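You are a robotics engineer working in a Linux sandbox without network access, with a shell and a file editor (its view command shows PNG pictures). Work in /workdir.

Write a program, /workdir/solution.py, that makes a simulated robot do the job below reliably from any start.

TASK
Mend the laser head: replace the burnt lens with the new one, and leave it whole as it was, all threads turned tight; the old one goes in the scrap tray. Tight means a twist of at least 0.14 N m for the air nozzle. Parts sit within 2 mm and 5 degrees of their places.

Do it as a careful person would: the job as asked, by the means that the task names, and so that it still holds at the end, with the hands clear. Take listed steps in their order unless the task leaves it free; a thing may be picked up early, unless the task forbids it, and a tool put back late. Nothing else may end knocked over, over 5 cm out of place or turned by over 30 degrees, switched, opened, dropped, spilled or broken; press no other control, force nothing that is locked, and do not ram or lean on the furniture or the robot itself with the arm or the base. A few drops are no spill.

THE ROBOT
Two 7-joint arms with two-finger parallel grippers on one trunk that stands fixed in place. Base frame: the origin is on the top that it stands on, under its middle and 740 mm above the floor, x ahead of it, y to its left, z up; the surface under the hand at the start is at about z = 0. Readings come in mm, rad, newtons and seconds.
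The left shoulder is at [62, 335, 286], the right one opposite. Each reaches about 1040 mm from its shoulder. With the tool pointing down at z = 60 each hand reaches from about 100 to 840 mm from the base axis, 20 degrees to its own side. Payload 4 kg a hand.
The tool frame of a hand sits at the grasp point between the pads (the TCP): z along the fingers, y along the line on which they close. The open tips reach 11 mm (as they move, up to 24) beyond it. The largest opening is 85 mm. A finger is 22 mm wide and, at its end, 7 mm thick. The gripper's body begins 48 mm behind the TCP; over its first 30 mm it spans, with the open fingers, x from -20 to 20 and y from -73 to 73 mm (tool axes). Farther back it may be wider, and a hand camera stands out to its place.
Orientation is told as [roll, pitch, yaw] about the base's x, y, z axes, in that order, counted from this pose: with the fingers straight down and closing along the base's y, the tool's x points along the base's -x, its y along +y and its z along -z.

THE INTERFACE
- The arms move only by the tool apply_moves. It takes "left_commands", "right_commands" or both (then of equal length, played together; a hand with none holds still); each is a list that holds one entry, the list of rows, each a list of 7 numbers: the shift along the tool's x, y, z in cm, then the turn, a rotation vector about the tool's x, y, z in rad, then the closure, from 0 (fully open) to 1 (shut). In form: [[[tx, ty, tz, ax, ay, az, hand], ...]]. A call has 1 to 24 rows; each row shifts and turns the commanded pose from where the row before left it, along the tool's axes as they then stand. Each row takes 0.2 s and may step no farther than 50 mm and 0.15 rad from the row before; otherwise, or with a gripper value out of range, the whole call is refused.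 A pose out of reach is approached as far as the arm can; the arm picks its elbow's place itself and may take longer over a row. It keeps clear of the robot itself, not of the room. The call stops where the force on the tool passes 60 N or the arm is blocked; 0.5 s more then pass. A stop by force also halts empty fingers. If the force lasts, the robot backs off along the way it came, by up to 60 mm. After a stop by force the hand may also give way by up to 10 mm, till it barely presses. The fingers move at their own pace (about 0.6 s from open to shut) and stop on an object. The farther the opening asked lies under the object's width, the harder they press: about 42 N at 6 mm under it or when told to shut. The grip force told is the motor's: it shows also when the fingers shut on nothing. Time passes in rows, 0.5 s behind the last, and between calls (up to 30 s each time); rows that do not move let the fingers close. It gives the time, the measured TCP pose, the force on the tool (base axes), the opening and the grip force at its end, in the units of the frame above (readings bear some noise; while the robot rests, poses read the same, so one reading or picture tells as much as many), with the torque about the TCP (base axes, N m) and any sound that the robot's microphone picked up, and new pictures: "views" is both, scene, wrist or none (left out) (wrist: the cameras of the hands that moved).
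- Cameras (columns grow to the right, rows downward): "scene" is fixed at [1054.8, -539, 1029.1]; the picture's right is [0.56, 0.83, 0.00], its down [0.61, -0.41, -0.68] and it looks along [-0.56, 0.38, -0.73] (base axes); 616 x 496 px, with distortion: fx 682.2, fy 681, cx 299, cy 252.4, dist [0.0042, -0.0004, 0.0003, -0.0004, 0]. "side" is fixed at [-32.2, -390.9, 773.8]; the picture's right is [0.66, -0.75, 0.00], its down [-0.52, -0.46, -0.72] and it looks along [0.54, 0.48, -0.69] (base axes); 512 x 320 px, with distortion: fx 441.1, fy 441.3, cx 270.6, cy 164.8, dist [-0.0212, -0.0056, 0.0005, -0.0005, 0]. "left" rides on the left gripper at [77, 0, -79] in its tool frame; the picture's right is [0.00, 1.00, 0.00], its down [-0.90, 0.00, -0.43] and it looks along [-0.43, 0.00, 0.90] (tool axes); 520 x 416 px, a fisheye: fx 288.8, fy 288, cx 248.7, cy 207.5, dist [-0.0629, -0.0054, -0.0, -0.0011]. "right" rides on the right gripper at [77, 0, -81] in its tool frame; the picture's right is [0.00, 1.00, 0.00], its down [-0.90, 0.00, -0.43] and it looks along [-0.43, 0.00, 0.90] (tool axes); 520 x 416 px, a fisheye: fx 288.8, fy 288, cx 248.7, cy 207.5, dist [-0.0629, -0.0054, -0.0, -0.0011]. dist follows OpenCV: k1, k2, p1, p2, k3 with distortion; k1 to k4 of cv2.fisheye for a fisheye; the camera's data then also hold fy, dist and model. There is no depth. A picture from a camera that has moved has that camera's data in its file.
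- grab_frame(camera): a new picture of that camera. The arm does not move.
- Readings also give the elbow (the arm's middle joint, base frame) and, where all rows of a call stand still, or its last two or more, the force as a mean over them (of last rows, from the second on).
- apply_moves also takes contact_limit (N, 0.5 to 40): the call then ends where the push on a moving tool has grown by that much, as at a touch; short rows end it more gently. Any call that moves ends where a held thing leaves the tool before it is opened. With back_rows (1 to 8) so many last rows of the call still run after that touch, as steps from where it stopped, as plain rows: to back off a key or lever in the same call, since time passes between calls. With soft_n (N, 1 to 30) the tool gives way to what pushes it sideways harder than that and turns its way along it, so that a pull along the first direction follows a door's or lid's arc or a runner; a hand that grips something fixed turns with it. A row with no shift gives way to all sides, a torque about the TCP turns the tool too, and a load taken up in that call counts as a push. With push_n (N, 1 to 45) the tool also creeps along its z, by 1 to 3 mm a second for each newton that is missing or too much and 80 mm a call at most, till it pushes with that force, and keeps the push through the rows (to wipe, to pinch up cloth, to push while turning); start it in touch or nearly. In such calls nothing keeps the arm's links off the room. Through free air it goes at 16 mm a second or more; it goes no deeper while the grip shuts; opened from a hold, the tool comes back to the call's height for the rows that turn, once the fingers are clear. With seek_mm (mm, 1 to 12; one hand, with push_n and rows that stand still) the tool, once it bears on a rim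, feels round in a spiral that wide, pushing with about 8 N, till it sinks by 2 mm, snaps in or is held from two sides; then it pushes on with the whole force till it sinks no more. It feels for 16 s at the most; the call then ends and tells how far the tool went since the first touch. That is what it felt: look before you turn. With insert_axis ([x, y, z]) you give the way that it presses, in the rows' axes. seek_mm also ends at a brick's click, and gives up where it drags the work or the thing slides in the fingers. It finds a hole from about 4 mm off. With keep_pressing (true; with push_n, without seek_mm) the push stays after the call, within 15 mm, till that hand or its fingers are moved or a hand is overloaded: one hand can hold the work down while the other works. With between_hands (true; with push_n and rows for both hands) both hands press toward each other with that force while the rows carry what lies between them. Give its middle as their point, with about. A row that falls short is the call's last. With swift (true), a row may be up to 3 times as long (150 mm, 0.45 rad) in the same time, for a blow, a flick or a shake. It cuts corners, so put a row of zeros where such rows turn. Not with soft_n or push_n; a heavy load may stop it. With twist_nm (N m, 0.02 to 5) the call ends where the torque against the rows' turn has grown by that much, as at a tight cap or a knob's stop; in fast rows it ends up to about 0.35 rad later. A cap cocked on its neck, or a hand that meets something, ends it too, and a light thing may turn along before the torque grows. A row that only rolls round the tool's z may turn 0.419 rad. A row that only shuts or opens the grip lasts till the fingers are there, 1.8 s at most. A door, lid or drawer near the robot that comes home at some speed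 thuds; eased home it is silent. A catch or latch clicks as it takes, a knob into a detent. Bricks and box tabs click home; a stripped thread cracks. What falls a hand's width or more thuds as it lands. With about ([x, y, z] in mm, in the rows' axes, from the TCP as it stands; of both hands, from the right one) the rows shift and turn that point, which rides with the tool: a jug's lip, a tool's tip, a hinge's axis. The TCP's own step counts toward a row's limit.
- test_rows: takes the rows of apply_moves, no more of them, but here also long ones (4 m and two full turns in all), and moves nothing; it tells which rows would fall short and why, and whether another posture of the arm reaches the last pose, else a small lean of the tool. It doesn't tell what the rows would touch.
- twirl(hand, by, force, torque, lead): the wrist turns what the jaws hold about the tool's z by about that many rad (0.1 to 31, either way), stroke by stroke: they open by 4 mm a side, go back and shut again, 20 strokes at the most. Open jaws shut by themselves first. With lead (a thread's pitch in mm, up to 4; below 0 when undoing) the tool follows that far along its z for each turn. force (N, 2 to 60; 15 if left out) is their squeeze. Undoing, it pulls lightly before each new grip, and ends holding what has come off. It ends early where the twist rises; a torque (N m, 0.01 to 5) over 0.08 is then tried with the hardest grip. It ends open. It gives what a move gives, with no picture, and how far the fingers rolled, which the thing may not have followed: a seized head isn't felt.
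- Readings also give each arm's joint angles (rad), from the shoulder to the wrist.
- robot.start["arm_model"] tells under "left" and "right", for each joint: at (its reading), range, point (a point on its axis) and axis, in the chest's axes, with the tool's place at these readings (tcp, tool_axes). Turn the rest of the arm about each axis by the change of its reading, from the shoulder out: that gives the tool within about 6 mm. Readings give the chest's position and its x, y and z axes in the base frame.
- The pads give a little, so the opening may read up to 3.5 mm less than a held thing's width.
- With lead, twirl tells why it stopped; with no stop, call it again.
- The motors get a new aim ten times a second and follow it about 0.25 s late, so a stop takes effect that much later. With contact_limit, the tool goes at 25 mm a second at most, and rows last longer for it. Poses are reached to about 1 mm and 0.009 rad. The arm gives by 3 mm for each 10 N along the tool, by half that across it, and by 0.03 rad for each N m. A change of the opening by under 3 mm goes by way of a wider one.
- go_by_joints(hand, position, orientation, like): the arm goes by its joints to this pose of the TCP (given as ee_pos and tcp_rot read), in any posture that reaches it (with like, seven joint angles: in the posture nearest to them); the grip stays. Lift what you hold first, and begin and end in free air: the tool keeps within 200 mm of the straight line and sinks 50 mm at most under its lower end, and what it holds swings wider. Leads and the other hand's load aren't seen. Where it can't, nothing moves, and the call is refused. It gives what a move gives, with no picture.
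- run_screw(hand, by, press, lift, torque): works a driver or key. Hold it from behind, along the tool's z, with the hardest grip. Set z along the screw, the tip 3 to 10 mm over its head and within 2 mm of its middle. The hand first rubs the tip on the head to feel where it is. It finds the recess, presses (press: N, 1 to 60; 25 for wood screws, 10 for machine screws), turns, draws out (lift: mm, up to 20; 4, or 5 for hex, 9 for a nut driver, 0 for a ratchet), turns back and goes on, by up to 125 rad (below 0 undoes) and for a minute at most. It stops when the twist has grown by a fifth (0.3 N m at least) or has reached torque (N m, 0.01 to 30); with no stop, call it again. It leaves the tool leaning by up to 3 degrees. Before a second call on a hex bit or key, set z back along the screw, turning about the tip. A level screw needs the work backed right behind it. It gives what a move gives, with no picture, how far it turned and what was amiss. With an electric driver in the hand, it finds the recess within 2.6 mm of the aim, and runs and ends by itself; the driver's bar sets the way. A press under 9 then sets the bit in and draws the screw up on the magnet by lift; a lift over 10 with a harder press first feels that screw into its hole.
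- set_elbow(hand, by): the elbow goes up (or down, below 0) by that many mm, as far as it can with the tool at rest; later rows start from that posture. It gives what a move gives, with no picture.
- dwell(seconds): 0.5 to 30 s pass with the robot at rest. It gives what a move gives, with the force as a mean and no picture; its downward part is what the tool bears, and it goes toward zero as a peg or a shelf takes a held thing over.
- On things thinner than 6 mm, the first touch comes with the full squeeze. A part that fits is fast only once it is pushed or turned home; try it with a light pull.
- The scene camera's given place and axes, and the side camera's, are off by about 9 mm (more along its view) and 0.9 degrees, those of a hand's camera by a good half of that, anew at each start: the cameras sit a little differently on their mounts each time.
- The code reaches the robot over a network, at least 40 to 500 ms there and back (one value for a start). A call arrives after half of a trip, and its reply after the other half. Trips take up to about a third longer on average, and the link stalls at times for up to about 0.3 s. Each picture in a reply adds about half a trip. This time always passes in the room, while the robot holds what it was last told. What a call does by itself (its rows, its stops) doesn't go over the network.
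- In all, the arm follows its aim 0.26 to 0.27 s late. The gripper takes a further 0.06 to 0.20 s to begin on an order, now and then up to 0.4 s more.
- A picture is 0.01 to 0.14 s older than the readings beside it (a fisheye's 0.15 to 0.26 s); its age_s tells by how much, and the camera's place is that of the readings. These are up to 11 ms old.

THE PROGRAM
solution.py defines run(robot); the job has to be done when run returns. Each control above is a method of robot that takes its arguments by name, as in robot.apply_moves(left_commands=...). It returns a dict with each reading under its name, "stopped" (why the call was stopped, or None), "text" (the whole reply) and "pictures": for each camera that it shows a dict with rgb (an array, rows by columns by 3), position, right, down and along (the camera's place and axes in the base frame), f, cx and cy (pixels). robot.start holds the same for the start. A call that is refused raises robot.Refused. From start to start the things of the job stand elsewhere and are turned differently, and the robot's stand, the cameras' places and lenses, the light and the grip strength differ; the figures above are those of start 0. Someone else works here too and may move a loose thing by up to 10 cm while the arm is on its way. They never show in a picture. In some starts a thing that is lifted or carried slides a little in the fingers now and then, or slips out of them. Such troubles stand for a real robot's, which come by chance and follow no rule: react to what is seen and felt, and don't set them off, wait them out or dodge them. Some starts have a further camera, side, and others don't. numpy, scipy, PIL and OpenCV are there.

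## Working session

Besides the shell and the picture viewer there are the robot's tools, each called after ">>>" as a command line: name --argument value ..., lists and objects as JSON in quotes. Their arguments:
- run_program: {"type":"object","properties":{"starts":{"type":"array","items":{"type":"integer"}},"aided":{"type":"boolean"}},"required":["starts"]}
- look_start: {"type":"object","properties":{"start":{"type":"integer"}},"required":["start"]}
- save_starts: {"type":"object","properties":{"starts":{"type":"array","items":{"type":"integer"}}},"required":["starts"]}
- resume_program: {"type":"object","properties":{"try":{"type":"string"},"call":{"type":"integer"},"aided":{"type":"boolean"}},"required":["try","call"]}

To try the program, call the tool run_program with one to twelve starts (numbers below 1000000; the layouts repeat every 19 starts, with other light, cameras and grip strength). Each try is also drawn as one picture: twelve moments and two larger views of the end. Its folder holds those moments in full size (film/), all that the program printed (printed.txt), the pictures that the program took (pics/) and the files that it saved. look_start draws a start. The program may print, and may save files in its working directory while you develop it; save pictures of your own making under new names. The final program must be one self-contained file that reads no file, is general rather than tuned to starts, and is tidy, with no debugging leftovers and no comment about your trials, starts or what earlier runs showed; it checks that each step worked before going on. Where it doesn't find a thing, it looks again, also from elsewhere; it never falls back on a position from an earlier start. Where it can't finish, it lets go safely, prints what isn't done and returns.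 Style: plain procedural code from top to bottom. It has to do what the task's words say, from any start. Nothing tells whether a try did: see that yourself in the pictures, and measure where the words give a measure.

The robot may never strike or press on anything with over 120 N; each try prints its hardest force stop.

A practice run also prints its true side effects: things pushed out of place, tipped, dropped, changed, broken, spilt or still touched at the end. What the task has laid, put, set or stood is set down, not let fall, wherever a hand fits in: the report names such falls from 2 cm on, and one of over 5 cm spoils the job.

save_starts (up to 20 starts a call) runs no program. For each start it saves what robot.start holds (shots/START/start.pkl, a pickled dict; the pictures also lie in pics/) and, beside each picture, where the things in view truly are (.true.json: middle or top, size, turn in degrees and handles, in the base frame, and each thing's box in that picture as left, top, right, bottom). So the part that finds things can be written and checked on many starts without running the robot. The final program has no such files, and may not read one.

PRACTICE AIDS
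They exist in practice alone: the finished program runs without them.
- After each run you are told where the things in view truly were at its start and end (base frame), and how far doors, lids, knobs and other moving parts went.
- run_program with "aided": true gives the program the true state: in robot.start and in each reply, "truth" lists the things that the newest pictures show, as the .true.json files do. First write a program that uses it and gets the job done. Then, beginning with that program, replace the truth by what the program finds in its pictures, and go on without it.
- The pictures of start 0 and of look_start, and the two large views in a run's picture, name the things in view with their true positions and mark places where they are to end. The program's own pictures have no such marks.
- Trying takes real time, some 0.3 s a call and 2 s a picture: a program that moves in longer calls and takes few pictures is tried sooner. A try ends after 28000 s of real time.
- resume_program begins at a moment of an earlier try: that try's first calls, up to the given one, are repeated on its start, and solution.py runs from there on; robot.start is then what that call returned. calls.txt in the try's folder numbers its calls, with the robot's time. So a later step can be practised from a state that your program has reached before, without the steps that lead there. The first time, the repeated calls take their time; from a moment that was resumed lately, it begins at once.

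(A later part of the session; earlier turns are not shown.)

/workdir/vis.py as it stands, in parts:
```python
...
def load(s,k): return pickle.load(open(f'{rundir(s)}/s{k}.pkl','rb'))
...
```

```bash
cd /workdir && sed -n 480,900p main.py
```

```text
    for _ in range(5):
        if not move(position, axes, 10.0) or gap(tool_pose()[0], position) < within:
            break


def straighten():
    """Bring the arm out of a cramped posture: tool high and upright, last joint far from its ends, elbow up."""
    dbg('STRAIGHTEN', job.now['right_joint angles'])  #D
    position = tool_pose()[0]
    position[2] = max(position[2], 170.0)
    move(position, upright_axes(position, job.now['right_joint angles'][6] / 3))
    note(job.robot.set_elbow(hand='right', by=150))


def route(position, axes):
    """The lowest way up, across and down to a pose that keeps the hand and its load clear."""
    here, axes_here = tool_pose()
    outline = np.concatenate([hand_outline(job.now['right_grip_width']), load_outline()])
    yaw_change = wrist_roll(position, axes)[1]
    across = leg((at_height(here, 0.0), axes_here), (at_height(position, 0.0), axes), yaw_change, 15.0)
    points = np.concatenate([place + outline @ turned.T for place, turned in across])
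    levels = np.arange(max(min(here[2], 300), position[2]), max(position[2], 330) + 1, 15)
    level = levels[np.argmax([min(clearance(points + level * UP, overhang=100.0), 12.0) for level in levels])]
    start, end = (at_height(here, level), axes_here), (at_height(position, level), axes)
    step = 40.0 if job.held is None else 30.0
    return (leg((here, axes_here), start, 0.0, step) + leg(start, end, yaw_change, step)
            + leg(end, (position, axes), 0.0, step))


def travel(position, axes):
    """Take the route to a pose; if the arm falls short, back up the way it came and try once more."""
    for _ in range(2):
        way = route(position, axes)
        if follow(way):
            return
        dbg('TRAVEL SHORT', position, tool_pose()[0], job.now['stopped'])  #D
        passed = int(np.argmin([np.linalg.norm(pose[0] - tool_pose()[0]) for pose in way]))
        move(way[max(passed - 3, 0)][0] + 20 * UP)
        note(job.robot.set_elbow(hand='right', by=150))
    raise Stuck('the arm did not get where it should')


def reachable(position, axes, above):
    """Whether the arm can take the route to `above` over a pose and go down to it, with some roll left either way."""
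    way = route(position + above * UP, axes)
    way = way[::-1][::len(way) // 20 + 1][::-1] + [(position, axes @ turn(spare * UP)) for spare in (0.0, 0.5, -0.5)]
    return 'every row is in reach' in job.robot.test_rows(right_commands=[rows_through(way)])['text']


def choose_pose(point, anchor, opening, leans=LEANS, awkward=lambda axes: 0.0, without=(), above=40.0):
    """The tool pose in reach that brings `anchor` (tool frame) to `point` with most room and least effort."""
    if abs(job.now['right_joint angles'][6]) > 2.75:
        straighten()
    outline = hand_outline(opening)
    options = []
    for lean in leans:
        for yaw in np.arange(36) * np.pi / 18:
            axes = tool_axes(yaw, lean)
            position = point - axes @ anchor
            position[2] = max(position[2], 3 - (outline[:6] @ axes[2]).min())
            spans = [np.linalg.norm(wrist_offset(at_height(position, z), axes))
                     for z in (position[2], max(position[2] + above, 160))]
            wrist, yaw_change = wrist_roll(position, axes)
            room = clearance(position + outline @ axes.T, without)
            cost = (max(WRIST_REACH[0] - min(spans), 0) + max(max(spans) - WRIST_REACH[1], 0)
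                    + 60 * max(abs(wrist) - 2.2, 0) + 0.5 * abs(yaw_change) + 40 * abs(lean) + awkward(axes)
                    + max(20 - room, 0) + 5 * max(6 - room, 0))
            if room > -15:
                options.append((cost, position, axes))
    options.sort(key=lambda option: option[0])
    for _, position, axes in options[:40]:
        if reachable(position, axes, above):
            dbg('  pose', position, 'yaw', tilt_and_yaw(axes)[1], 'tilt', tilt_and_yaw(axes)[0][:2], 'cost', _, 'rank', [o[0] for o in options].index(_))  #D
            return position, axes
    straighten()
    raise Stuck('a place is out of reach')


def set_opening(width):
    job.closure = float(np.clip(1 - width / 85, 0, 1))
    play([[0.0] * 6 + [job.closure]])


def lower_to(position, step=2.0, limit=4.0):
    """Go gently down to a position; tell whether something stopped the tool twice at the same height."""
    height = np.inf
    for _ in range(8):
        if move(position, step=step, contact_limit=limit):
            return False
        before, height = height, tool_pose()[0][2]
        if before - height < 0.4:
            break
    return True


def rise(distance, step=10.0):
    move(tool_pose()[0] + distance * UP, step=step)


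# ---------------------------------------------------------------- looking

def look():
    """A view from the hand camera, taken when the arm has come to rest."""
    note(job.robot.dwell(seconds=0.5))
    check_held()
    return make_view(job.robot.grab_frame(camera='right')['pictures']['right'], job.mount, job.wood_tone)


def look_at(point, distance):
    """Look straight down on a point, with the TCP `distance` above it, and bring the map up to date."""
    travel(*choose_pose(point, np.array([70.0, 0.0, distance]), job.now['right_grip_width'], above=0.0))
    view = look()
    add_to_map(view)
    return view


def lookouts(guess):
    """Points to look at for a thing: where it should be, then around there and around the head."""
    yield at_height(guess, 0.0), 170.0
    yield at_height(guess, 0.0), 300.0
    for middle, radius in ((guess, 120.0), (job.head, 220.0)):
        for point in at_height(middle, 0.0) + radius * circle(5):
            if map_value(job.to_tall, point) > 0 and 250 < gap(point, RIGHT_SHOULDER) < 720:
                yield point, 280.0


def head_likeness(views, middle, reach):
    """A grid of places and how much each looks like something black and red that stands alone on the wood."""
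    points = square(middle, reach + 92, 4.0)
    wood = np.max([sample(view, view['wood'], points) for view in views], 0)
    score = ring_share(wood, 72, 90, 4.0) ** 2 * (1.2 - ring_share(wood, 0, 30, 4.0))
    for colour, height, most, least in (('dark', 25, 0.5, 0.0), ('red', 50, 0.2, 0.1)):
        shares = [ring_share(sample(view, view[colour], points + height * UP), 0, 30, 4.0) for view in views]
        score = score * (least + np.sqrt(np.minimum(shares, most)).mean(0))
    return points, score * (gap(points, middle) <= reach)


def calibrate(views, tip, mount, rough=False):
    """Fit the nozzle's tip and the camera's mount to views from several sides; also tell whether these agree."""
    reach, losses = (24.0, ['soft_l1', 'cauchy']) if rough else (4.0, ['soft_l1'])
    views = [dict(view, pose=camera_pose(view, mount)) for view in views]
    fits = [fit_part([view], NOZZLE, [*tip, 0, 0], [reach, reach, 0, 0, 0]) for view in views]
    seen = [project(view, pose[:3]) for view, (pose, _) in zip(views, fits)]

    def errors(values):
        point = at_height(values, tip[2])
        pixels = [project(dict(view, pose=camera_pose(view, values[2:])), point) for view in views]
        return np.concatenate([np.ravel(np.subtract(pixels, seen)) / 0.2, values[2:5] / 5, values[5:] / 0.009])

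    values = [*tip[:2], *mount]
    for loss in losses:
        values = optimize.least_squares(errors, values, loss=loss, x_scale=[1] * 5 + [0.003] * 3).x
    misses = 0.2 * np.linalg.norm(errors(values)[:-6].reshape(-1, 2), axis=1)
    dbg('  misses', misses, 'strengths', np.array([fit[1] for fit in fits]), values[:5], values[5:] * 1000)  #D
    agreed = np.sort(misses)[-2] < 1.2 and np.median([strength for _, strength in fits]) > NOZZLE.edge + 1
    return at_height(values, tip[2]), values[2:], agreed


def see_tray(view):
    """The corners of the tray's rim, if the view shows all of it."""
    points = square(at_height(view['pose'][0], TRAY_RIM), 480, 2.0)
    orange = ndimage.binary_closing(sample(view, view['orange'], points) > 0.5, iterations=2)
    patches = ndimage.label(ndimage.binary_fill_holes(orange))[0]
    areas = np.bincount(patches.ravel()) * 4.0
    for patch in np.flatnonzero(areas > 7500)[1:]:
        box = cv2.minAreaRect(points[patches == patch][:, :2].astype(np.float32))
        dbg('  tray', np.array(box[0]), np.array(box[1]), box[2], areas[patch])  #D
        if 79 < min(box[1]) < 100 and 103 < max(box[1]) < 126 and areas[patch] > 0.8 * np.prod(box[1]):
            return np.pad(cv2.boxPoints(box).astype(float), ((0, 0), (0, 1)))
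    return None


def in_the_open(view, part, points):
    """Which points lie over the table with neither the hand nor another known thing in the line of sight."""
    camera, cylinders = view['pose'][0], obstacles((part.name,))
    right, down = np.moveaxis((project(view, points) - [view['cx'], view['cy']]) / view['f'], -1, 0)
    free = (down < 0.03) | (np.abs(right) > 0.38 + 1.3 * down)
    for z in range(0, int(stack_top()), 12):
        on_ray = points + (camera - points) * (z - points[..., 2:]) / (camera[2] - points[..., 2:])
        free &= map_value(job.to_tall, on_ray) > 0
        for cylinder in cylinders[(cylinders[:, 2] > 8) & (cylinders[:, 3] > z)]:
            free &= gap(on_ray, cylinder) > cylinder[2] - 8
    return free


def see_standing(view, part, points, match):
    """The best pose of an upright part among points that match its colours, its edge strength and its match."""
    likely = np.argsort(-match.ravel())[:min((match > 0.15).sum(), 30000)]
    points, match = points.reshape(-1, 3)[likely], match.ravel()[likely]
    if not len(likely):
        return None, 0.0, 0.0
    score = match * edge_strength(view, part, np.pad(points, ((0, 0), (0, 2))))
    found = []
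    for _ in range(3):
        index = score.argmax()
        found.append((*fit_part([view], part, [*points[index], 0, 0], [2, 2, 0, 0, 0]), match[index]))
        score[gap(points, points[index]) < 5] = 0
    return max(found, key=lambda option: option[1] * np.sqrt(option[2]))


def see_fallen(view, part, middle, reach):
    """The best pose of a part on its side, and the strength of its outline there."""
    step = part.width / 14
    points = square(at_height(middle, part.width / 2), reach, step)
    share = ring_share(sample(view, view[part.colour], points), 0, part.width / 4, step)
    share *= in_the_open(view, part, points) & (gap(points, middle) <= reach) & (gap(points, job.head) > 36)
    points = points.reshape(-1, 3)[np.argsort(-share.ravel())[:np.clip((share > 0.5).sum(), 1, 2000)]]
    rough = []
    for axis in circle(36):
        poses = np.hstack([points + part.height / 2 * axis, np.tile(tilt_of(axis)[:2], (len(points), 1))])
        rough.append(best_cell(poses, outline_strength(view, part, poses)))
    rough.sort(key=lambda option: -option[1])
    fits = [fit_part([view], part, pose, [4, 4, 0, 0.15, 0.15], outline_strength, 300) for pose, _ in rough[:3]]
    pose, strength = max(fits, key=lambda option: option[1])
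    return np.array([*pose[:3], *(pose[3:] / np.linalg.norm(pose[3:]) * np.pi / 2)]), strength


def see_upright(view, part, middle, reach):
    """The best pose of a part that stands on the table within `reach` of a point, its edge strength and its match."""
    points, match = colour_match(view, part, at_height(middle, part.height), reach)
    match *= in_the_open(view, part, points) & (gap(points, job.head) > (60 if part is NOZZLE else 30))
    return see_standing(view, part, points, match)


def see_part(view, part, middle, reach):
    """The rough pose of a part that stands or lies on the table within `reach` of a point, or None."""
    pose, strength, match = see_upright(view, part, middle, reach)
    dbg('  see', part.name, pose, 'edge', strength, 'match', match)  #D
    if match < 0.8 or part is NOZZLE and strength < part.edge + 2:
        fallen, outline = see_fallen(view, part, middle, reach)
        dbg('  fallen', fallen, outline)  #D
        if outline > part.outline:
            return fallen
    return pose if strength > part.edge + (1 if part is NOZZLE else 0) else None


def find_part(part):
    """Look for a part on the table, from elsewhere too; give its rough pose and a view from straight above it."""
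    for point, distance in lookouts(job.lying.get(part.name, job.head)):
        view = look_at(point, distance)
        pose = see_part(view, part, view['pose'][0], min(1.2 * view['pose'][0][2], 360))
        for _ in range(3):
            if pose is None:
                break
            note_lying(part, pose[:3], axis_of(pose))
            if gap(job.lying[part.name], point) < 25 and distance < 200:
                tray = see_tray(view)
                job.tray = job.tray if tray is None else tray
                return pose, view
            point, distance = at_height(job.lying[part.name], 0.0), 170.0
            view = look_at(point, distance)
            pose = see_part(view, part, point, 130.0)
        job.lying.pop(part.name, None)
    raise Stuck(f'the {part.name} was not found')


def find_tray():
    """Look at the tray from straight above, after searching for it if it is not where it was."""
    for point, distance in lookouts(job.head if job.tray is None else job.tray.mean(0)):
        tray = see_tray(look_at(point, distance))
        if tray is not None and gap(tray.mean(0), point) > 40:
            job.tray = tray
            tray = see_tray(look_at(tray.mean(0), 170.0))
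        if tray is not None:
            job.tray = tray
            return
    raise Stuck('the scrap tray was not found')


def is_at(view, part, top, within):
    """Whether a view shows the part upright with its top at this place."""
    pose, strength = fit_part([view], part, [*top, 0, 0], [6, 6, 0, 0, 0])
    share = sample(view, view[part.colour], pose[None, :3] + 12.5 * circle(24)[None]).mean()
    dbg('  is_at', part.name, tool_pose()[1].T @ (pose[:3] - top), 'edge', strength, 'colour', share)  #D
    return strength > part.edge + 1 and (share > 0.3 or part is NOZZLE) and gap(pose, top) < within


# ---------------------------------------------------------------- handling parts

def lean_lacking(lean):
    """By how much a lean is beyond those that the hand can take over the table."""
    return np.abs(lean - np.clip(lean, LEANS[0], LEANS[-1]))


def grasp_pose(part, top, axis=UP, leans=LEANS, without=()):
    """A pose with the fingers closing across the part; one that is to be stood up is met from near its top."""
    def awkward(axes):
        lean = lean_in_hand(axes, axis)
        effort = 70 * abs(lean) if axis[2] == 1 else 250 * lean_lacking(lean)
        failures = sum(gap(top, place) < 20 and np.trace(axes.T @ tried) > 2.8 for place, tried in job.failed_grasps)
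        return 300 * abs(axes[:, 1] @ axis) + (0 if part is BURNT_LENS else effort) + 80 * failures

    return choose_pose(top - part.pinch * axis, np.array([0.0, 0.0, part.pad]), part.opening, leans, awkward,
                       (part.name, *without))


def grip(part, top, axis=UP):
    """Shut the fingers on a part and note how it lies in them; tell whether it is held."""
    set_opening(part.width - 9)
    position, axes = tool_pose()
    lean = lean_in_hand(axes, axis)
    job.held, job.hold_axis = part, np.array([np.sin(lean), 0.0, -np.cos(lean)])
    job.hold_top = axes.T @ (top - position) * [1, 0, 1]
    dbg('  grip', part.name, job.now['right_grip_width'], job.now['right_gripper_force'], 'hold', job.hold_top, lean, job.now['right_wrist_force'])  #D
    if not holding():
        job.held = None
        set_opening(part.opening)
    return job.held is not None


def let_go(room=None):
    """Take any push off the held part and open the fingers."""
    if upward_force() > 3:
        rise(min((upward_force() - 1.5) / 3, 4.0))
    part, job.held = job.held, None
    set_opening(part.opening if room is None else part.width + room)


def sits_as_gripped():
    """Look at the part in the fingers and note how it lies there; tell whether it has kept its place."""
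    view = look()
    part, (position, axes) = job.held, tool_pose()
    start = np.array([*held_top(), *tilt_of(axes @ job.hold_axis)[:2]])
    pose, strength = fit_part([view], part, start, [8, 8, 0, 0.4, 0.4])
    shift = axes.T @ (pose - start)[:3]
    lean = lean_in_hand(axes, axis_of(pose)) - lean_in_hand(axes, axis_of(start))
    dbg('  hold', part.name, job.hold_top, 'shift', shift, 'lean', lean, 'edge', strength)  #D
    if (strength > part.edge + 1 and abs(shift[0]) < 2.2 and abs(shift[1]) < 3
            and abs(lean) < (0.08 if part is NOZZLE else 0.13)):
        job.hold_top = job.hold_top + shift * [0.0 if part is NOZZLE else 0.5, 1, 0]
        return True
    if part is NOZZLE:
        pose, strength = fit_part([view], part, start - [0, 0, 16, 0, 0], [8, 8, 20, 0.3, 0.3])
        job.hold_top, job.hold_axis = axes.T @ (pose[:3] - position), axes.T @ axis_of(pose)
    dbg('SLID', part.name, shift, lean, strength, job.hold_top, job.hold_axis)  #D
    return False


def rim_contrast(view, top):
    """How much lighter a ring's rim looks from above than what lies just inside it; little if it is upside down."""
    rings = top + np.array([12.5, 9.3])[:, None, None] * circle(24)
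    rim, inside = np.median(sample(view, view['rgb'].mean(-1), rings), 1)
    return np.log((rim + 8) / (inside + 8))


def look_closely(part, top, far_view, slack, without=()):
    """The pose of a part whose top is seen near `top` from far, within `slack` of that height, or None."""
    position, axes = grasp_pose(part, top, without=without)
    set_opening(part.opening)
    travel(position + (part.pinch + part.pad + slack + (20 if part is NOZZLE else 2)) * UP, axes)
    views = [far_view, look()]
    tilt = 0.45 if part is NOZZLE else 0.0
    pose, strength = fit_part(views, part, [*top, 0, 0], [4, 4, slack, tilt, tilt])
    match = colour_match(views[1], part, pose[:3], 8.0)[1].max()
    dbg('  two views', pose, strength, 'match', match, 'rim', rim_contrast(far_view, pose[:3]))  #D
    if strength < part.edge:
        return None
    if part is not NOZZLE and strength > 5.5 and pose[2] + 8 * rim_contrast(far_view, pose[:3]) < part.height - 1:
        dbg('OVERTURNED', part.name)  #D
        return np.array([*pose[:2], 0.0, np.pi, 0.0])
    if match < 0.1:
        return None
    if np.linalg.norm(pose[3:]) > 0.14:
        return pose
    for height in (part.height, part.seat):
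        if -4 < pose[2] - height < 1.5:
            pose[2] = height
    return fit_part(views[1:], part, [*pose[:3], 0, 0], [3, 3, 0, 0, 0])[0]


def pick_up(part, pose, without=()):
    """Grip a part that lies loose and lift it; tell whether it is held."""
    top, axis = pose[:3], axis_of(pose)
    position, axes = tool_pose()
    if axis[2] == 1 and gap(position, top) < 25:
        position = top - part.pinch * UP - part.pad * axes[:, 2]
    else:
        position, axes = grasp_pose(part, top, axis, without=without)
        set_opening(part.opening)
        travel(position + (part.height + 20) * UP, axes)
    settle(at_height(position, tool_pose()[0][2]), axes, 1.0)
    if lower_to(position, 5.0, 6.0):
        rise(2.0)
    else:
        settle(position, axes, 0.7)
    if tool_pose()[0][2] < position[2] + 12 and grip(part, top, axis):
        job.lying.pop(part.name, None)
        return True
    dbg('GRASP FAILED', part.name, tool_pose()[0] - position, job.now['right_grip_width'])  #D
    job.failed_grasps.append((top, axes))
    rise(50.0)
    return False


def pick_from_table(part):
    """Find a loose part and lift it; tell whether it stood upright on the bare table and is held square."""
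    for _ in range(6):
        pose, view = find_part(part)
        if axis_of(pose)[2] == 1:
            pose = look_closely(part, pose[:3] + 2 * UP, view, 8.0)
        if pose is not None and pick_up(part, pose):
            rise(25.0)
            return axis_of(pose)[2] == 1 and pose[2] == part.height and job.now['right_grip_width'] < part.width + 1
    raise Stuck(f'the {part.name} could not be picked up')


def carry_to(place, above, leans, opening, **wishes):
    """Bring the held part to at least `above` over a place; give the tool's axes there."""
    point = place + max(job.held.height, job.held.width) / 2 * UP
    position, axes = choose_pose(point, load_outline().mean(0), opening, leans, above=above, **wishes)
    travel(position + above * UP, axes)
    return axes


def load_height():
    """The height of the held part's lowest point."""
    position, axes = tool_pose()
    return position[2] + (load_outline() @ axes[2]).min()


def set_down(floor):
```

```bash
cd /workdir && sed -n 900,1360p main.py
```

```text
def set_down(floor):
    """Lower the held part until it rests; tell whether that is at the height of the floor under it."""
    lower_to(tool_pose()[0] - (load_height() - floor + 12) * UP, 3.0)
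    dbg('  set down', load_height() - floor, upward_force())  #D
    return load_height() < floor + 12


def put_on_table():
    """Set the held part on a free spot: upright if the hand can lean that far, else pointing another way."""
    leans = lean_in_hand(np.eye(3), job.hold_axis) - np.array([0, 1, -1, 2, -2]) * np.pi / 2
    choice = np.argmax(lean_lacking(leans) < job.held.rights_itself)
    lean = np.clip(leans[choice], LEANS[0], LEANS[-1])
    part, across, taken = job.held, tool_pose()[1][:, 1], []

    def awkward(axes):
        return 50 * np.linalg.norm(axes[:, 0] * [1, 1, 0] - across) if choice else 0.0

    for _ in range(4):
        taken.append(free_spot(taken))
        axes = carry_to(taken[-1], np.clip(load_height(), 18, NOZZLE.height + 6), [lean], part.opening, awkward=awkward)
        if set_down(0.0):
            note_lying(part, held_top(), axes @ job.hold_axis)
            let_go()
            rise(part.pinch + 35)
            return
        rise(30.0)
    raise Stuck(f'no free spot was found for the {part.name}')


def empty_hand():
    """Let go of a part that is still on the head, or stand one that is carried on the table."""
    if job.held in job.stack:
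        let_go()
        rise(job.stack[-1].pinch + 35)
    elif job.held is not None:
        put_on_table()


def comes_off():
    """Pull lightly at the gripped part; tell whether it rose."""
    position = tool_pose()[0]
    move(position + 9 * UP, step=1.0, contact_limit=6)
    dbg('  pull', tool_pose()[0] - position, job.now['right_wrist_force'], job.now['stopped'])  #D
    if tool_pose()[0][2] > position[2] + 4:
        return True
    move(position)
    return False


def lift_off_stack():
    """Draw the gripped top part straight up until it is clear of the rest."""
    part = job.stack.pop()
    rise(8.0, 2.0)
    for _ in range(2):
        rise(max(stack_top() + 15 - (held_top()[2] - part.height), 0), 5.0)
        if part is not NOZZLE or sits_as_gripped():
            break


def grip_top_ring():
    part = job.stack[-1]
    top = at_height(job.head, part.seat)
    position, axes = grasp_pose(part, top, leans=(0.0,), without=('head',))
    set_opening(part.opening)
    travel(position + 35 * UP, axes)
    if is_at(look(), part, top, 3.0):
        settle(position + 14 * UP, axes, 1.0)
        if not lower_to(position, 4.0, 6.0):
            settle(position, axes)
            if grip(part, top):
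                return
    raise Mishap()


def sinks_home(position):
    """Lower the held part until the tool is at a position, feeling round if need be; tell whether it is seated.

    A nozzle that has slid in the fingers is seated higher up, which shows in that its thread holds it."""
    for attempt in range(3):
        if attempt < 2:
            lower_to(position - 3 * UP)
        else:
            play([[0.0] * 6 + [job.closure]] * 2, push_n=8, seek_mm=3, insert_axis=(-tool_pose()[1][2]).tolist())
            dbg('SEEK', job.held.name, tool_pose()[0] - position, job.now['right_wrist_force'])  #D
        dbg('  down', tool_pose()[0] - position, job.now['right_wrist_force'])  #D
        if tool_pose()[0][2] < position[2] + 1.3 or job.held is NOZZLE and not comes_off():
            return True
    return False


def put_on_head():
    """Lower the held part into its seat and let go; tell whether it went in."""
    part = job.held
    top = at_height(job.head, part.seat)
    depth = stack_top() - (part.seat - part.height)
    if part is NOZZLE:
        rise(30.0)
        if not sits_as_gripped():
            return False
    lean = lean_in_hand(np.eye(3), job.hold_axis)
    axes = carry_to(top - part.height * UP, depth + 16, [lean], part.opening, without=('head',))
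    for _ in range(3):
        if not sits_as_gripped():
            break
        position = top - axes @ job.hold_top
        settle(position + (depth + 3) * UP, axes)
        dbg('  above', held_top() - top)  #D
        if sinks_home(position):
            let_go()
            job.stack.append(part)
            return True
        move(at_height(tool_pose()[0], position[2] + depth + 12), step=4.0)
    return False


# ---------------------------------------------------------------- the thread

def roll(angle, step, **options):
    """Turn the tool about its own axis, clockwise from above; give the angle turned and whether it was stopped."""
    yaw = tilt_and_yaw(tool_pose()[1])[1]
    count = int(abs(angle) / step) + 1
    turned, stopped = 0.0, None
    for first in range(0, count, 24):
        rows = min(count - first, 24)
        stopped = play([[0.0] * 5 + [angle / count, job.closure]] * rows, **options)
        before, yaw = yaw, tilt_and_yaw(tool_pose()[1])[1]
        turned += wrap(before - yaw - np.sign(angle) * 2.5) + np.sign(angle) * 2.5
        if stopped:
            break
    dbg('  roll', angle, turned, stopped, job.now['right_torque'][2], tool_pose()[0], job.now['right_wrist_force'], 'j7', job.now['right_joint angles'][6], job.now['right_elbow'])  #D
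    return turned, bool(stopped)


def nozzle_top():
    return at_height(job.head, NOZZLE_TOP + THREAD_LENGTH * np.clip(job.undone / THREAD_ANGLE, 0, 1))


def straddle_nozzle(top, wrist):
    """Set the open fingers around the nozzle on the head, with the last joint near `wrist`."""
    position = top - NOZZLE.pinch * UP
    job.held = None
    set_opening(NOZZLE.opening)
    if np.linalg.norm(tool_pose()[0] - position) > 12:
        axes = upright_axes(position, wrist)
        travel(top + 35 * UP, axes)
        settle(top + 25 * UP, axes, 1.0)
        if lower_to(position, 8.0, 8.0):
            raise Stuck('the fingers did not get around the air nozzle')
    else:
        roll(np.clip(job.now['right_joint angles'][6] - wrist, -STROKE, STROKE), 0.4)
    settle(position, tool_axes(tilt_and_yaw(tool_pose()[1])[1]), 0.7)


def grip_nozzle(wrist):
    straddle_nozzle(nozzle_top(), wrist)
    if not grip(NOZZLE, nozzle_top()):
        raise Mishap()


def turn_nozzle(angle, step, **options):
    """Turn the gripped nozzle and keep count of it; tell whether the turn was stopped."""
    turned, stopped = roll(angle, step, **options)
    job.undone -= turned
    return stopped


def unscrew_nozzle():
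    """Undo the nozzle until a light pull lifts it; it stays in the fingers."""
    for _ in range(16):
        grip_nozzle(-STROKE / 2)
        left = THREAD_ANGLE + 0.4 - job.undone
        if job.undone < 1:
            turn_nozzle(-0.6, 0.1)
            stopped = turn_nozzle(0.6 - STROKE, 0.4)
        elif left > STROKE + 0.5:
            stopped = turn_nozzle(-STROKE, 0.4, twist_nm=0.15)
        else:
            stopped = turn_nozzle(-np.clip(left, 0.8, STROKE), 0.15, twist_nm=0.12)
        if (stopped or job.undone > THREAD_ANGLE) and comes_off():
            job.hold_top, job.undone = np.array([0.0, 0.0, -NOZZLE.pinch]), THREAD_ANGLE
            return
        if stopped:
            turn_nozzle(0.8, 0.15, twist_nm=0.12)
    raise Stuck('the air nozzle did not come off')


def turns_tight():
    """Go on turning in small steps; tell whether the twist came up to a tight thread's."""
    for _ in range(16):
        if job.now['right_torque'][2] > TIGHT_TWIST:
            return True
        turn_nozzle(0.04, 0.05)
    return False


# ---------------------------------------------------------------- the steps

def park_left_arm(head):
    """Swing the left arm outward, upper arm upright, until it leaves room over the head."""
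    here = np.array(job.now['left_ee_pos']) - LEFT_SHOULDER
    needed = np.arcsin(np.clip((head[1] + 260 - LEFT_SHOULDER[1]) / 310, -0.3, 0.7))
    bearing = float(max(needed, np.arctan2(here[1], here[0])))
    position = at_height(LEFT_SHOULDER + 310 * np.array([np.cos(bearing), np.sin(bearing), 0]), 450)
    try:
        note(job.robot.go_by_joints(hand='left', position=position.tolist(), orientation=[0.0, 0.0, bearing + 0.7],
                                    like=[-bearing, 0.0, 0.0, 1.4, 0.0, 1.74, 2.45]))
    except job.robot.Refused as refusal:
        dbg('PARK REFUSED', refusal)  #D
        shift = DOWN.T @ (position - job.now['left_ee_pos']) / 10
        note(job.robot.apply_moves(left_commands=[[[*map(float, shift / 16), 0.0, 0.0, 0.0, 0.0]] * 16]))
    dbg('left', job.now['left_ee_pos'], job.now['left_elbow'], job.now['stopped'])  #D


def view_from(position, wrist, shift=0.0):
    """A view with the tool upright at a position, or shifted so that the camera comes nearer to being over it."""
    axes = upright_axes(position, wrist)
    travel(position - shift * axes[:, 0], axes)
    return look()


def measure_head(guess, high):
    """Use the nozzle's tip to learn where the head is and how the hand camera sits; tell whether that worked."""
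    for side in (1.6, 1.2):
        low = [view_from(at_height(guess, z), side * way, shift) for z, way, shift in
               ((240, -1, 40), (178, -1, 0), (178, 0, 50), (178, 0, 0), (178, 1, 0), (178, 1, 60), (250, 1, 0))]
        tip, mount, _ = calibrate(low, guess, np.zeros(6), rough=True)
        tip, mount, agreed = calibrate(low, tip, mount)
        if agreed:
            for wrist in (1.6, -1.6):
                straddle_nozzle(tip + 5 * UP, wrist)
                low.append(look())
            job.head, job.mount, _ = calibrate(low, tip, mount)
            survey([dict(view, pose=camera_pose(view, job.mount)) for view in high + low])
            return True
    return False


def find_head():
    """Go over the places that look most like the head until the nozzle shows at one of them."""
    views = [make_view(picture) for picture in job.robot.start['pictures'].values()]
    refuted = []
    for lookout in ([300, -50, 340], [480, -100, 340], [280, 120, 340], [400, -250, 340]):
        for view in views:
            add_to_map(view)
        points, score = head_likeness(views, MAP_MIDDLE, 420)
        for place in refuted:
            score[gap(points, place) < 60] *= 0.3
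        for column in ROBOT_COLUMNS:
            score[gap(points, column) < column[2] + 70] = 0
        place = best_cell(points, score)[0]
        park_left_arm(place)
        high = [view_from(place + 300 * UP, wrist) for wrist in (1.6, -1.6)]
        job.wood_tone = high[0]['wood tone']
        guess = at_height(best_cell(*head_likeness(high, place, 44))[0], NOZZLE_TOP)
        strength = np.mean([fit_part([view], NOZZLE, [*guess, 0, 0], [24, 24, 0, 0, 0])[1] for view in high])
        for view in high:
            add_to_map(view)
        dbg('head', place, guess, strength)  #D
        if strength > 8.8 - 0.3 * len(refuted) and measure_head(guess, high):
            return
        refuted.append(place)
        views += [high[0], view_from(np.array(lookout, float), 0.0)]
    raise Stuck('the laser head was not found')


def survey(views):
    """Map the table anew from calibrated views, and note where the tray and the new lens are."""
    job.bare[:] = False
    for view in views:
        job.tray = see_tray(view) if job.tray is None else job.tray
        add_to_map(view)
    for view in views:
        pose, strength, match = see_upright(view, NEW_LENS, job.head, 350.0)
        dbg('  survey', pose, strength, match)  #D
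        if strength > NEW_LENS.edge and match > 0.5:
            note_lying(NEW_LENS, pose[:3])
            break
    dbg_map()  #D


def see_on_head(part):
    """The pose of a part that lies topmost on the head, in its seat or not, or None."""
    seat = at_height(job.head, part.seat)
    view = look_at(seat, 110.0)
    slack = 22.0 if part is NOZZLE else 8.0
    pose, strength, match = see_standing(view, part, *colour_match(view, part, seat + (slack - 4) * UP, 18.0))
    dbg('ON HEAD', part.name, pose, strength, match)  #D
    if strength < part.edge - 0.5 or match < 0.4:
        return None
    if part is NOZZLE and is_at(view, AIR_RING, at_height(job.head, AIR_RING.seat), 6.0):
        return None
    job.lying.pop(part.name, None)
    return look_closely(part, pose[:3], view, slack, ('head',))


def take_stock():
    """After a mishap, see what is still on the head, take off what may sit there wrong, and find what has fallen."""
    empty_hand()
    set_opening(RING['opening'])
    rise(30.0)
    lost, job.lost = job.lost, None
    if lost is not None and lost not in job.stack:
        job.stack.append(lost)
    while job.stack:
        part = job.stack[-1]
        pose = see_on_head(part)
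        if pose is None:
            job.missing.append(job.stack.pop())
        elif (axis_of(pose)[2] == 1 and gap(pose, job.head) < 3 and -5 < pose[2] - part.seat < 1.5
              and (part is NOZZLE or part is not lost)):
            break
        elif not pick_up(part, pose, ('head',)):
            raise Mishap()
        elif comes_off():
            lift_off_stack()
            put_on_table()
        else:
            empty_hand()
            break
    while job.missing:
        find_part(job.missing[-1])
        job.missing.pop()
    job.in_doubt = False


def take_off_top():
    """Take the top part off the head; the burnt lens stays in the hand, the others are stood on the table."""
    if job.stack[-1] is NOZZLE:
        unscrew_nozzle()
    else:
        grip_top_ring()
    lift_off_stack()
    if job.held is not BURNT_LENS:
        put_on_table()


def scrap_burnt_lens():
    """Lay the burnt lens in the middle of the tray and see that it lies there."""
    if job.held is None:
        pick_from_table(BURNT_LENS)
    find_tray()
    carry_to(at_height(job.tray.mean(0), TRAY_FLOOR), 25.0, LEANS, BURNT_LENS.width + 10)
    if not set_down(TRAY_FLOOR):
        rise(30.0)
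        return
    note_lying(BURNT_LENS, held_top())
    let_go(10.0)
    rise(50.0)
    find_part(BURNT_LENS)
    inside = cv2.pointPolygonTest(job.tray[:, :2].astype(np.float32), job.lying[BURNT_LENS.name][:2], True)
    dbg('  inside', inside)  #D
    job.scrapped = inside > 12


def fit_next_part():
    """Take the next part from the table and seat it. A grip that is in doubt is taken anew from the table."""
    part = MENDED[len(job.stack)]
    if not pick_from_table(part):
        put_on_table()
        job.in_doubt = bool(job.stack)
    elif put_on_head():
        if part is not NOZZLE:
            rise(32.0)
            if not is_at(look(), part, at_height(job.head, part.seat), 2.5):
                raise Mishap()
    else:
        put_on_table()
        job.misses += 1
        if job.misses % 2 == 0 and job.stack:
            raise Mishap()


def tighten_nozzle():
    """Run the nozzle down its thread until the twist shows that it is tight. One that sits wrong is taken off."""
    for _ in range(12):
        grip_nozzle(STROKE / 2)
        left = job.undone - 1.5
        angle, step = (min(left, STROKE), 0.4) if left > 0.5 else (STROKE - 1, 0.1)
        if turn_nozzle(angle, step, twist_nm=0.1) and turns_tight():
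            break
    dbg('undone', job.undone)  #D
    seated = job.now['right_torque'][2] > TIGHT_TWIST and job.undone < 2.5
    job.undone = 0.0 if seated else job.undone
    let_go()
    rise(75.0)
    job.tight = seated and is_at(look(), NOZZLE, nozzle_top(), 2.0)
    if not job.tight:
        take_off_top()
        raise Mishap()


def steps_left():
    """What remains to be done, going by what is on the head and in the tray."""
    worn = job.stack[::-1] if BURNT_LENS in job.stack else []
    steps = [('find the laser head', find_head)] if job.head is None else []
    if job.in_doubt:
        steps.append(('see where the parts are', take_stock))
    steps += [(f'take the {part.name} off', take_off_top) for part in worn]
    if not job.scrapped:
        steps.append(('put the burnt lens in the scrap tray', scrap_burnt_lens))
    steps += [(f'fit the {part.name}', fit_next_part) for part in MENDED[len(job.stack) - len(worn):]]
    if not job.tight:
        steps.append(('turn the air nozzle tight', tighten_nozzle))
    return steps


def clear_hand():
    """Put down what is still held and lift the hand away."""
    try:
        empty_hand()
    except (Mishap, Stuck, job.robot.Refused):
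        if holding():
            job.held = None
            lower_to(at_height(tool_pose()[0], 20.0), 5.0)
        set_opening(NOZZLE.opening)
    rise(max(240 - tool_pose()[0][2], 0), 30.0)


def run(robot):
    vars(job).update(robot=robot, now=dict(robot.start), closure=0.0, mount=np.zeros(6), wood_tone=None,
                     bare=np.zeros(map_points().shape[:2], bool), head=None, tray=None, lying={}, held=None,
                     stack=list(WORN), undone=0.0, scrapped=False, tight=False,
                     in_doubt=False, lost=None, missing=[], failed_grasps=[], misses=0, failures=0)
    dbg_resume()  #D
    for _ in range(MOST_STEPS):
        if not steps_left():
            break
        name, step = steps_left()[0]
        try:
            dbg_step(name)  #D
            step()
        except Mishap:
            dbg('MISHAP', name)  #D
            job.in_doubt = True
        except (Stuck, robot.Refused) as trouble:
            print(f'A try to {name} failed: {trouble}.')
            job.failures += 1
            job.in_doubt = job.head is not None
            if job.failures == MOST_FAILURES:
                break
    clear_hand()
    undone = '; '.join(name for name, _ in steps_left())
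    print(f'Not done: {undone}.' if undone else 'The laser head is mended.')
```

```bash
cd /workdir && cat mont.py; sed -n 255,385p runs/042_start72/calls.txt | cut -c1-170
```

```text
import sys
from PIL import Image
def mont(fs,out='pics/a.png',cols=3,sc=1.0):
    ims=[Image.open(f).convert('RGB') for f in fs]
    ims=[i.resize((int(i.width*sc),int(i.height*sc)),Image.LANCZOS) for i in ims]
    w=max(i.width for i in ims); h=max(i.height for i in ims)
    M=Image.new('RGB',(w*cols,h*((len(ims)+cols-1)//cols)))
    for j,i in enumerate(ims): M.paste(i,(w*(j%cols),h*(j//cols)))
    M.save(out)
if __name__=='__main__':
    mont(sys.argv[3:],cols=int(sys.argv[1]),sc=float(sys.argv[2]))
255 366.6 s test_rows
256 368.5 s apply_moves
257 369.7 s dwell
258 369.8 s grab_frame
259 371.7 s test_rows
260 372.6 s apply_moves
261 374.6 s apply_moves
262 375.7 s dwell
263 375.9 s grab_frame
264 377.7 s apply_moves
265 378.6 s apply_moves
266 380.8 s apply_moves
267 381.7 s apply_moves
268 382.5 s apply_moves
269 383.4 s apply_moves
270 384.3 s apply_moves
271 385.5 s apply_moves
272 386.8 s apply_moves
273 387.0 s test_rows
274 389.9 s apply_moves
275 391.0 s apply_moves
276 392.5 s apply_moves
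277 392.9 s test_rows
278 394.3 s apply_moves
279 395.5 s dwell
280 395.6 s grab_frame
281 396.7 s test_rows
282 398.0 s apply_moves
283 399.1 s dwell
284 399.3 s grab_frame
285 400.3 s test_rows
286 401.1 s apply_moves
287 402.8 s apply_moves
288 403.9 s dwell
289 404.1 s grab_frame
290 405.2 s test_rows
291 406.7 s apply_moves
292 407.8 s dwell
293 408.0 s grab_frame
294 410.2 s test_rows
295 411.7 s apply_moves
296 412.9 s dwell
297 413.0 s grab_frame
298 414.7 s test_rows
299 416.0 s apply_moves
300 417.1 s dwell
301 417.3 s grab_frame
302 419.4 s test_rows
303 420.7 s apply_moves
304 421.9 s dwell
305 422.0 s grab_frame
306 423.9 s test_rows
307 425.2 s apply_moves
308 426.3 s dwell
309 426.4 s grab_frame
310 428.3 s test_rows
311 429.6 s apply_moves
312 430.7 s dwell
313 430.8 s grab_frame
314 432.7 s test_rows
315 434.6 s apply_moves
316 435.8 s dwell
317 435.9 s grab_frame
318 438.7 s test_rows
319 440.6 s apply_moves
320 441.7 s dwell
321 441.9 s grab_frame
322 443.4 s test_rows
323 444.6 s apply_moves
324 445.8 s dwell
325 445.9 s grab_frame
326 447.5 s test_rows
327 449.8 s apply_moves
328 450.9 s dwell
329 451.0 s grab_frame
330 453.6 s test_rows
331 453.7 s test_rows
332 453.9 s test_rows
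333 454.0 s test_rows
334 454.2 s test_rows
335 459.6 s apply_moves
336 461.2 s apply_moves
337 463.5 s set_elbow
338 465.4 s apply_moves
339 467.6 s apply_moves
340 468.5 s set_elbow
341 470.1 s apply_moves
342 471.6 s apply_moves
343 472.0 s test_rows
344 476.3 s apply_moves
345 477.4 s dwell
346 477.5 s grab_frame
347 478.5 s test_rows
348 479.3 s apply_moves
349 481.0 s apply_moves
350 482.1 s dwell
351 482.3 s grab_frame
352 483.6 s test_rows
353 483.8 s test_rows
354 484.0 s test_rows
355 484.2 s test_rows
356 484.4 s test_rows
357 484.7 s test_rows
358 484.9 s test_rows
359 485.1 s test_rows
360 485.4 s test_rows
361 485.6 s test_rows
362 485.9 s test_rows
363 486.1 s test_rows
364 486.3 s test_rows
365 486.5 s test_rows
366 486.7 s test_rows
367 486.9 s test_rows
368 487.1 s test_rows
369 492.1 s apply_moves
370 493.3 s dwell
371 493.4 s grab_frame
372 495.1 s test_rows
373 500.7 s apply_moves
374 504.0 s apply_moves
375 505.6 s apply_moves
376 506.8 s set_elbow
377 508.2 s apply_moves
378 509.4 s dwell
379 509.5 s grab_frame
380 512.2 s test_rows
381 512.4 s test_rows
382 512.6 s test_rows
383 512.8 s test_rows
384 513.0 s test_rows
385 513.2 s test_rows
```

```bash
cd /workdir && p=runs/042_start72/pics && python mont.py 3 1.0 $p/296_right.png $p/301_right.png $p/319_right.png $p/323_right.png $p/328_right.png $p/332_right.png $p/337_right.png $p/341_right.png $p/345_right.png && cp pics/a.png pics/s72a.png && python mont.py 3 1.0 $p/349_right.png $p/353_right.png $p/358_right.png $p/362_right.png $p/366_right.png $p/370_right.png $p/388_right.png $p/393_right.png $p/414_right.png && cp pics/a.png pics/s72b.png; for f in $p/{296,301,319,323,328,332,337,341,345,349,353,358,362,366,370,388,393,414,423}_right.json; do python -c "
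import json,sys,numpy as np
d=json.load(open('$f')); print('$f'[-14:], np.round(d['position']), np.round(d['along'],2))"; done
```

```text
296_right.json [ 459. -174.  252.] [-0.42 -0.07 -0.9 ]
301_right.json [ 527. -148.  150.] [-0.4  -0.15 -0.9 ]
319_right.json [478. -66. 305.] [-0.42 -0.07 -0.9 ]
323_right.json [480. -58. 290.] [-0.42 -0.07 -0.9 ]
328_right.json [550. -52. 233.] [-0.42 -0.07 -0.9 ]
332_right.json [477. -61. 251.] [-0.42 -0.08 -0.9 ]
337_right.json [494. -23. 251.] [-0.42 -0.07 -0.9 ]
341_right.json [468. -29. 251.] [-0.41 -0.08 -0.91]
345_right.json [497. -33. 252.] [-0.42 -0.07 -0.9 ]
349_right.json [467. -26. 252.] [-0.42 -0.08 -0.9 ]
353_right.json [496. -32. 252.] [-0.42 -0.07 -0.9 ]
358_right.json [467. -30. 380.] [-0.42 -0.07 -0.9 ]
362_right.json [497. -33. 255.] [-0.42 -0.07 -0.9 ]
366_right.json [469. -28. 251.] [-0.42 -0.07 -0.9 ]
370_right.json [587. -26. 362.] [-0.42 -0.08 -0.9 ]
388_right.json [477. -66. 293.] [-0.33  0.28 -0.9 ]
393_right.json [ 531. -114.  229.] [-0.33  0.28 -0.9 ]
414_right.json [548. 213. 219.] [ 0.41  0.7  -0.58]
423_right.json [654.  73. 285.] [-0.05  0.3  -0.95]
```

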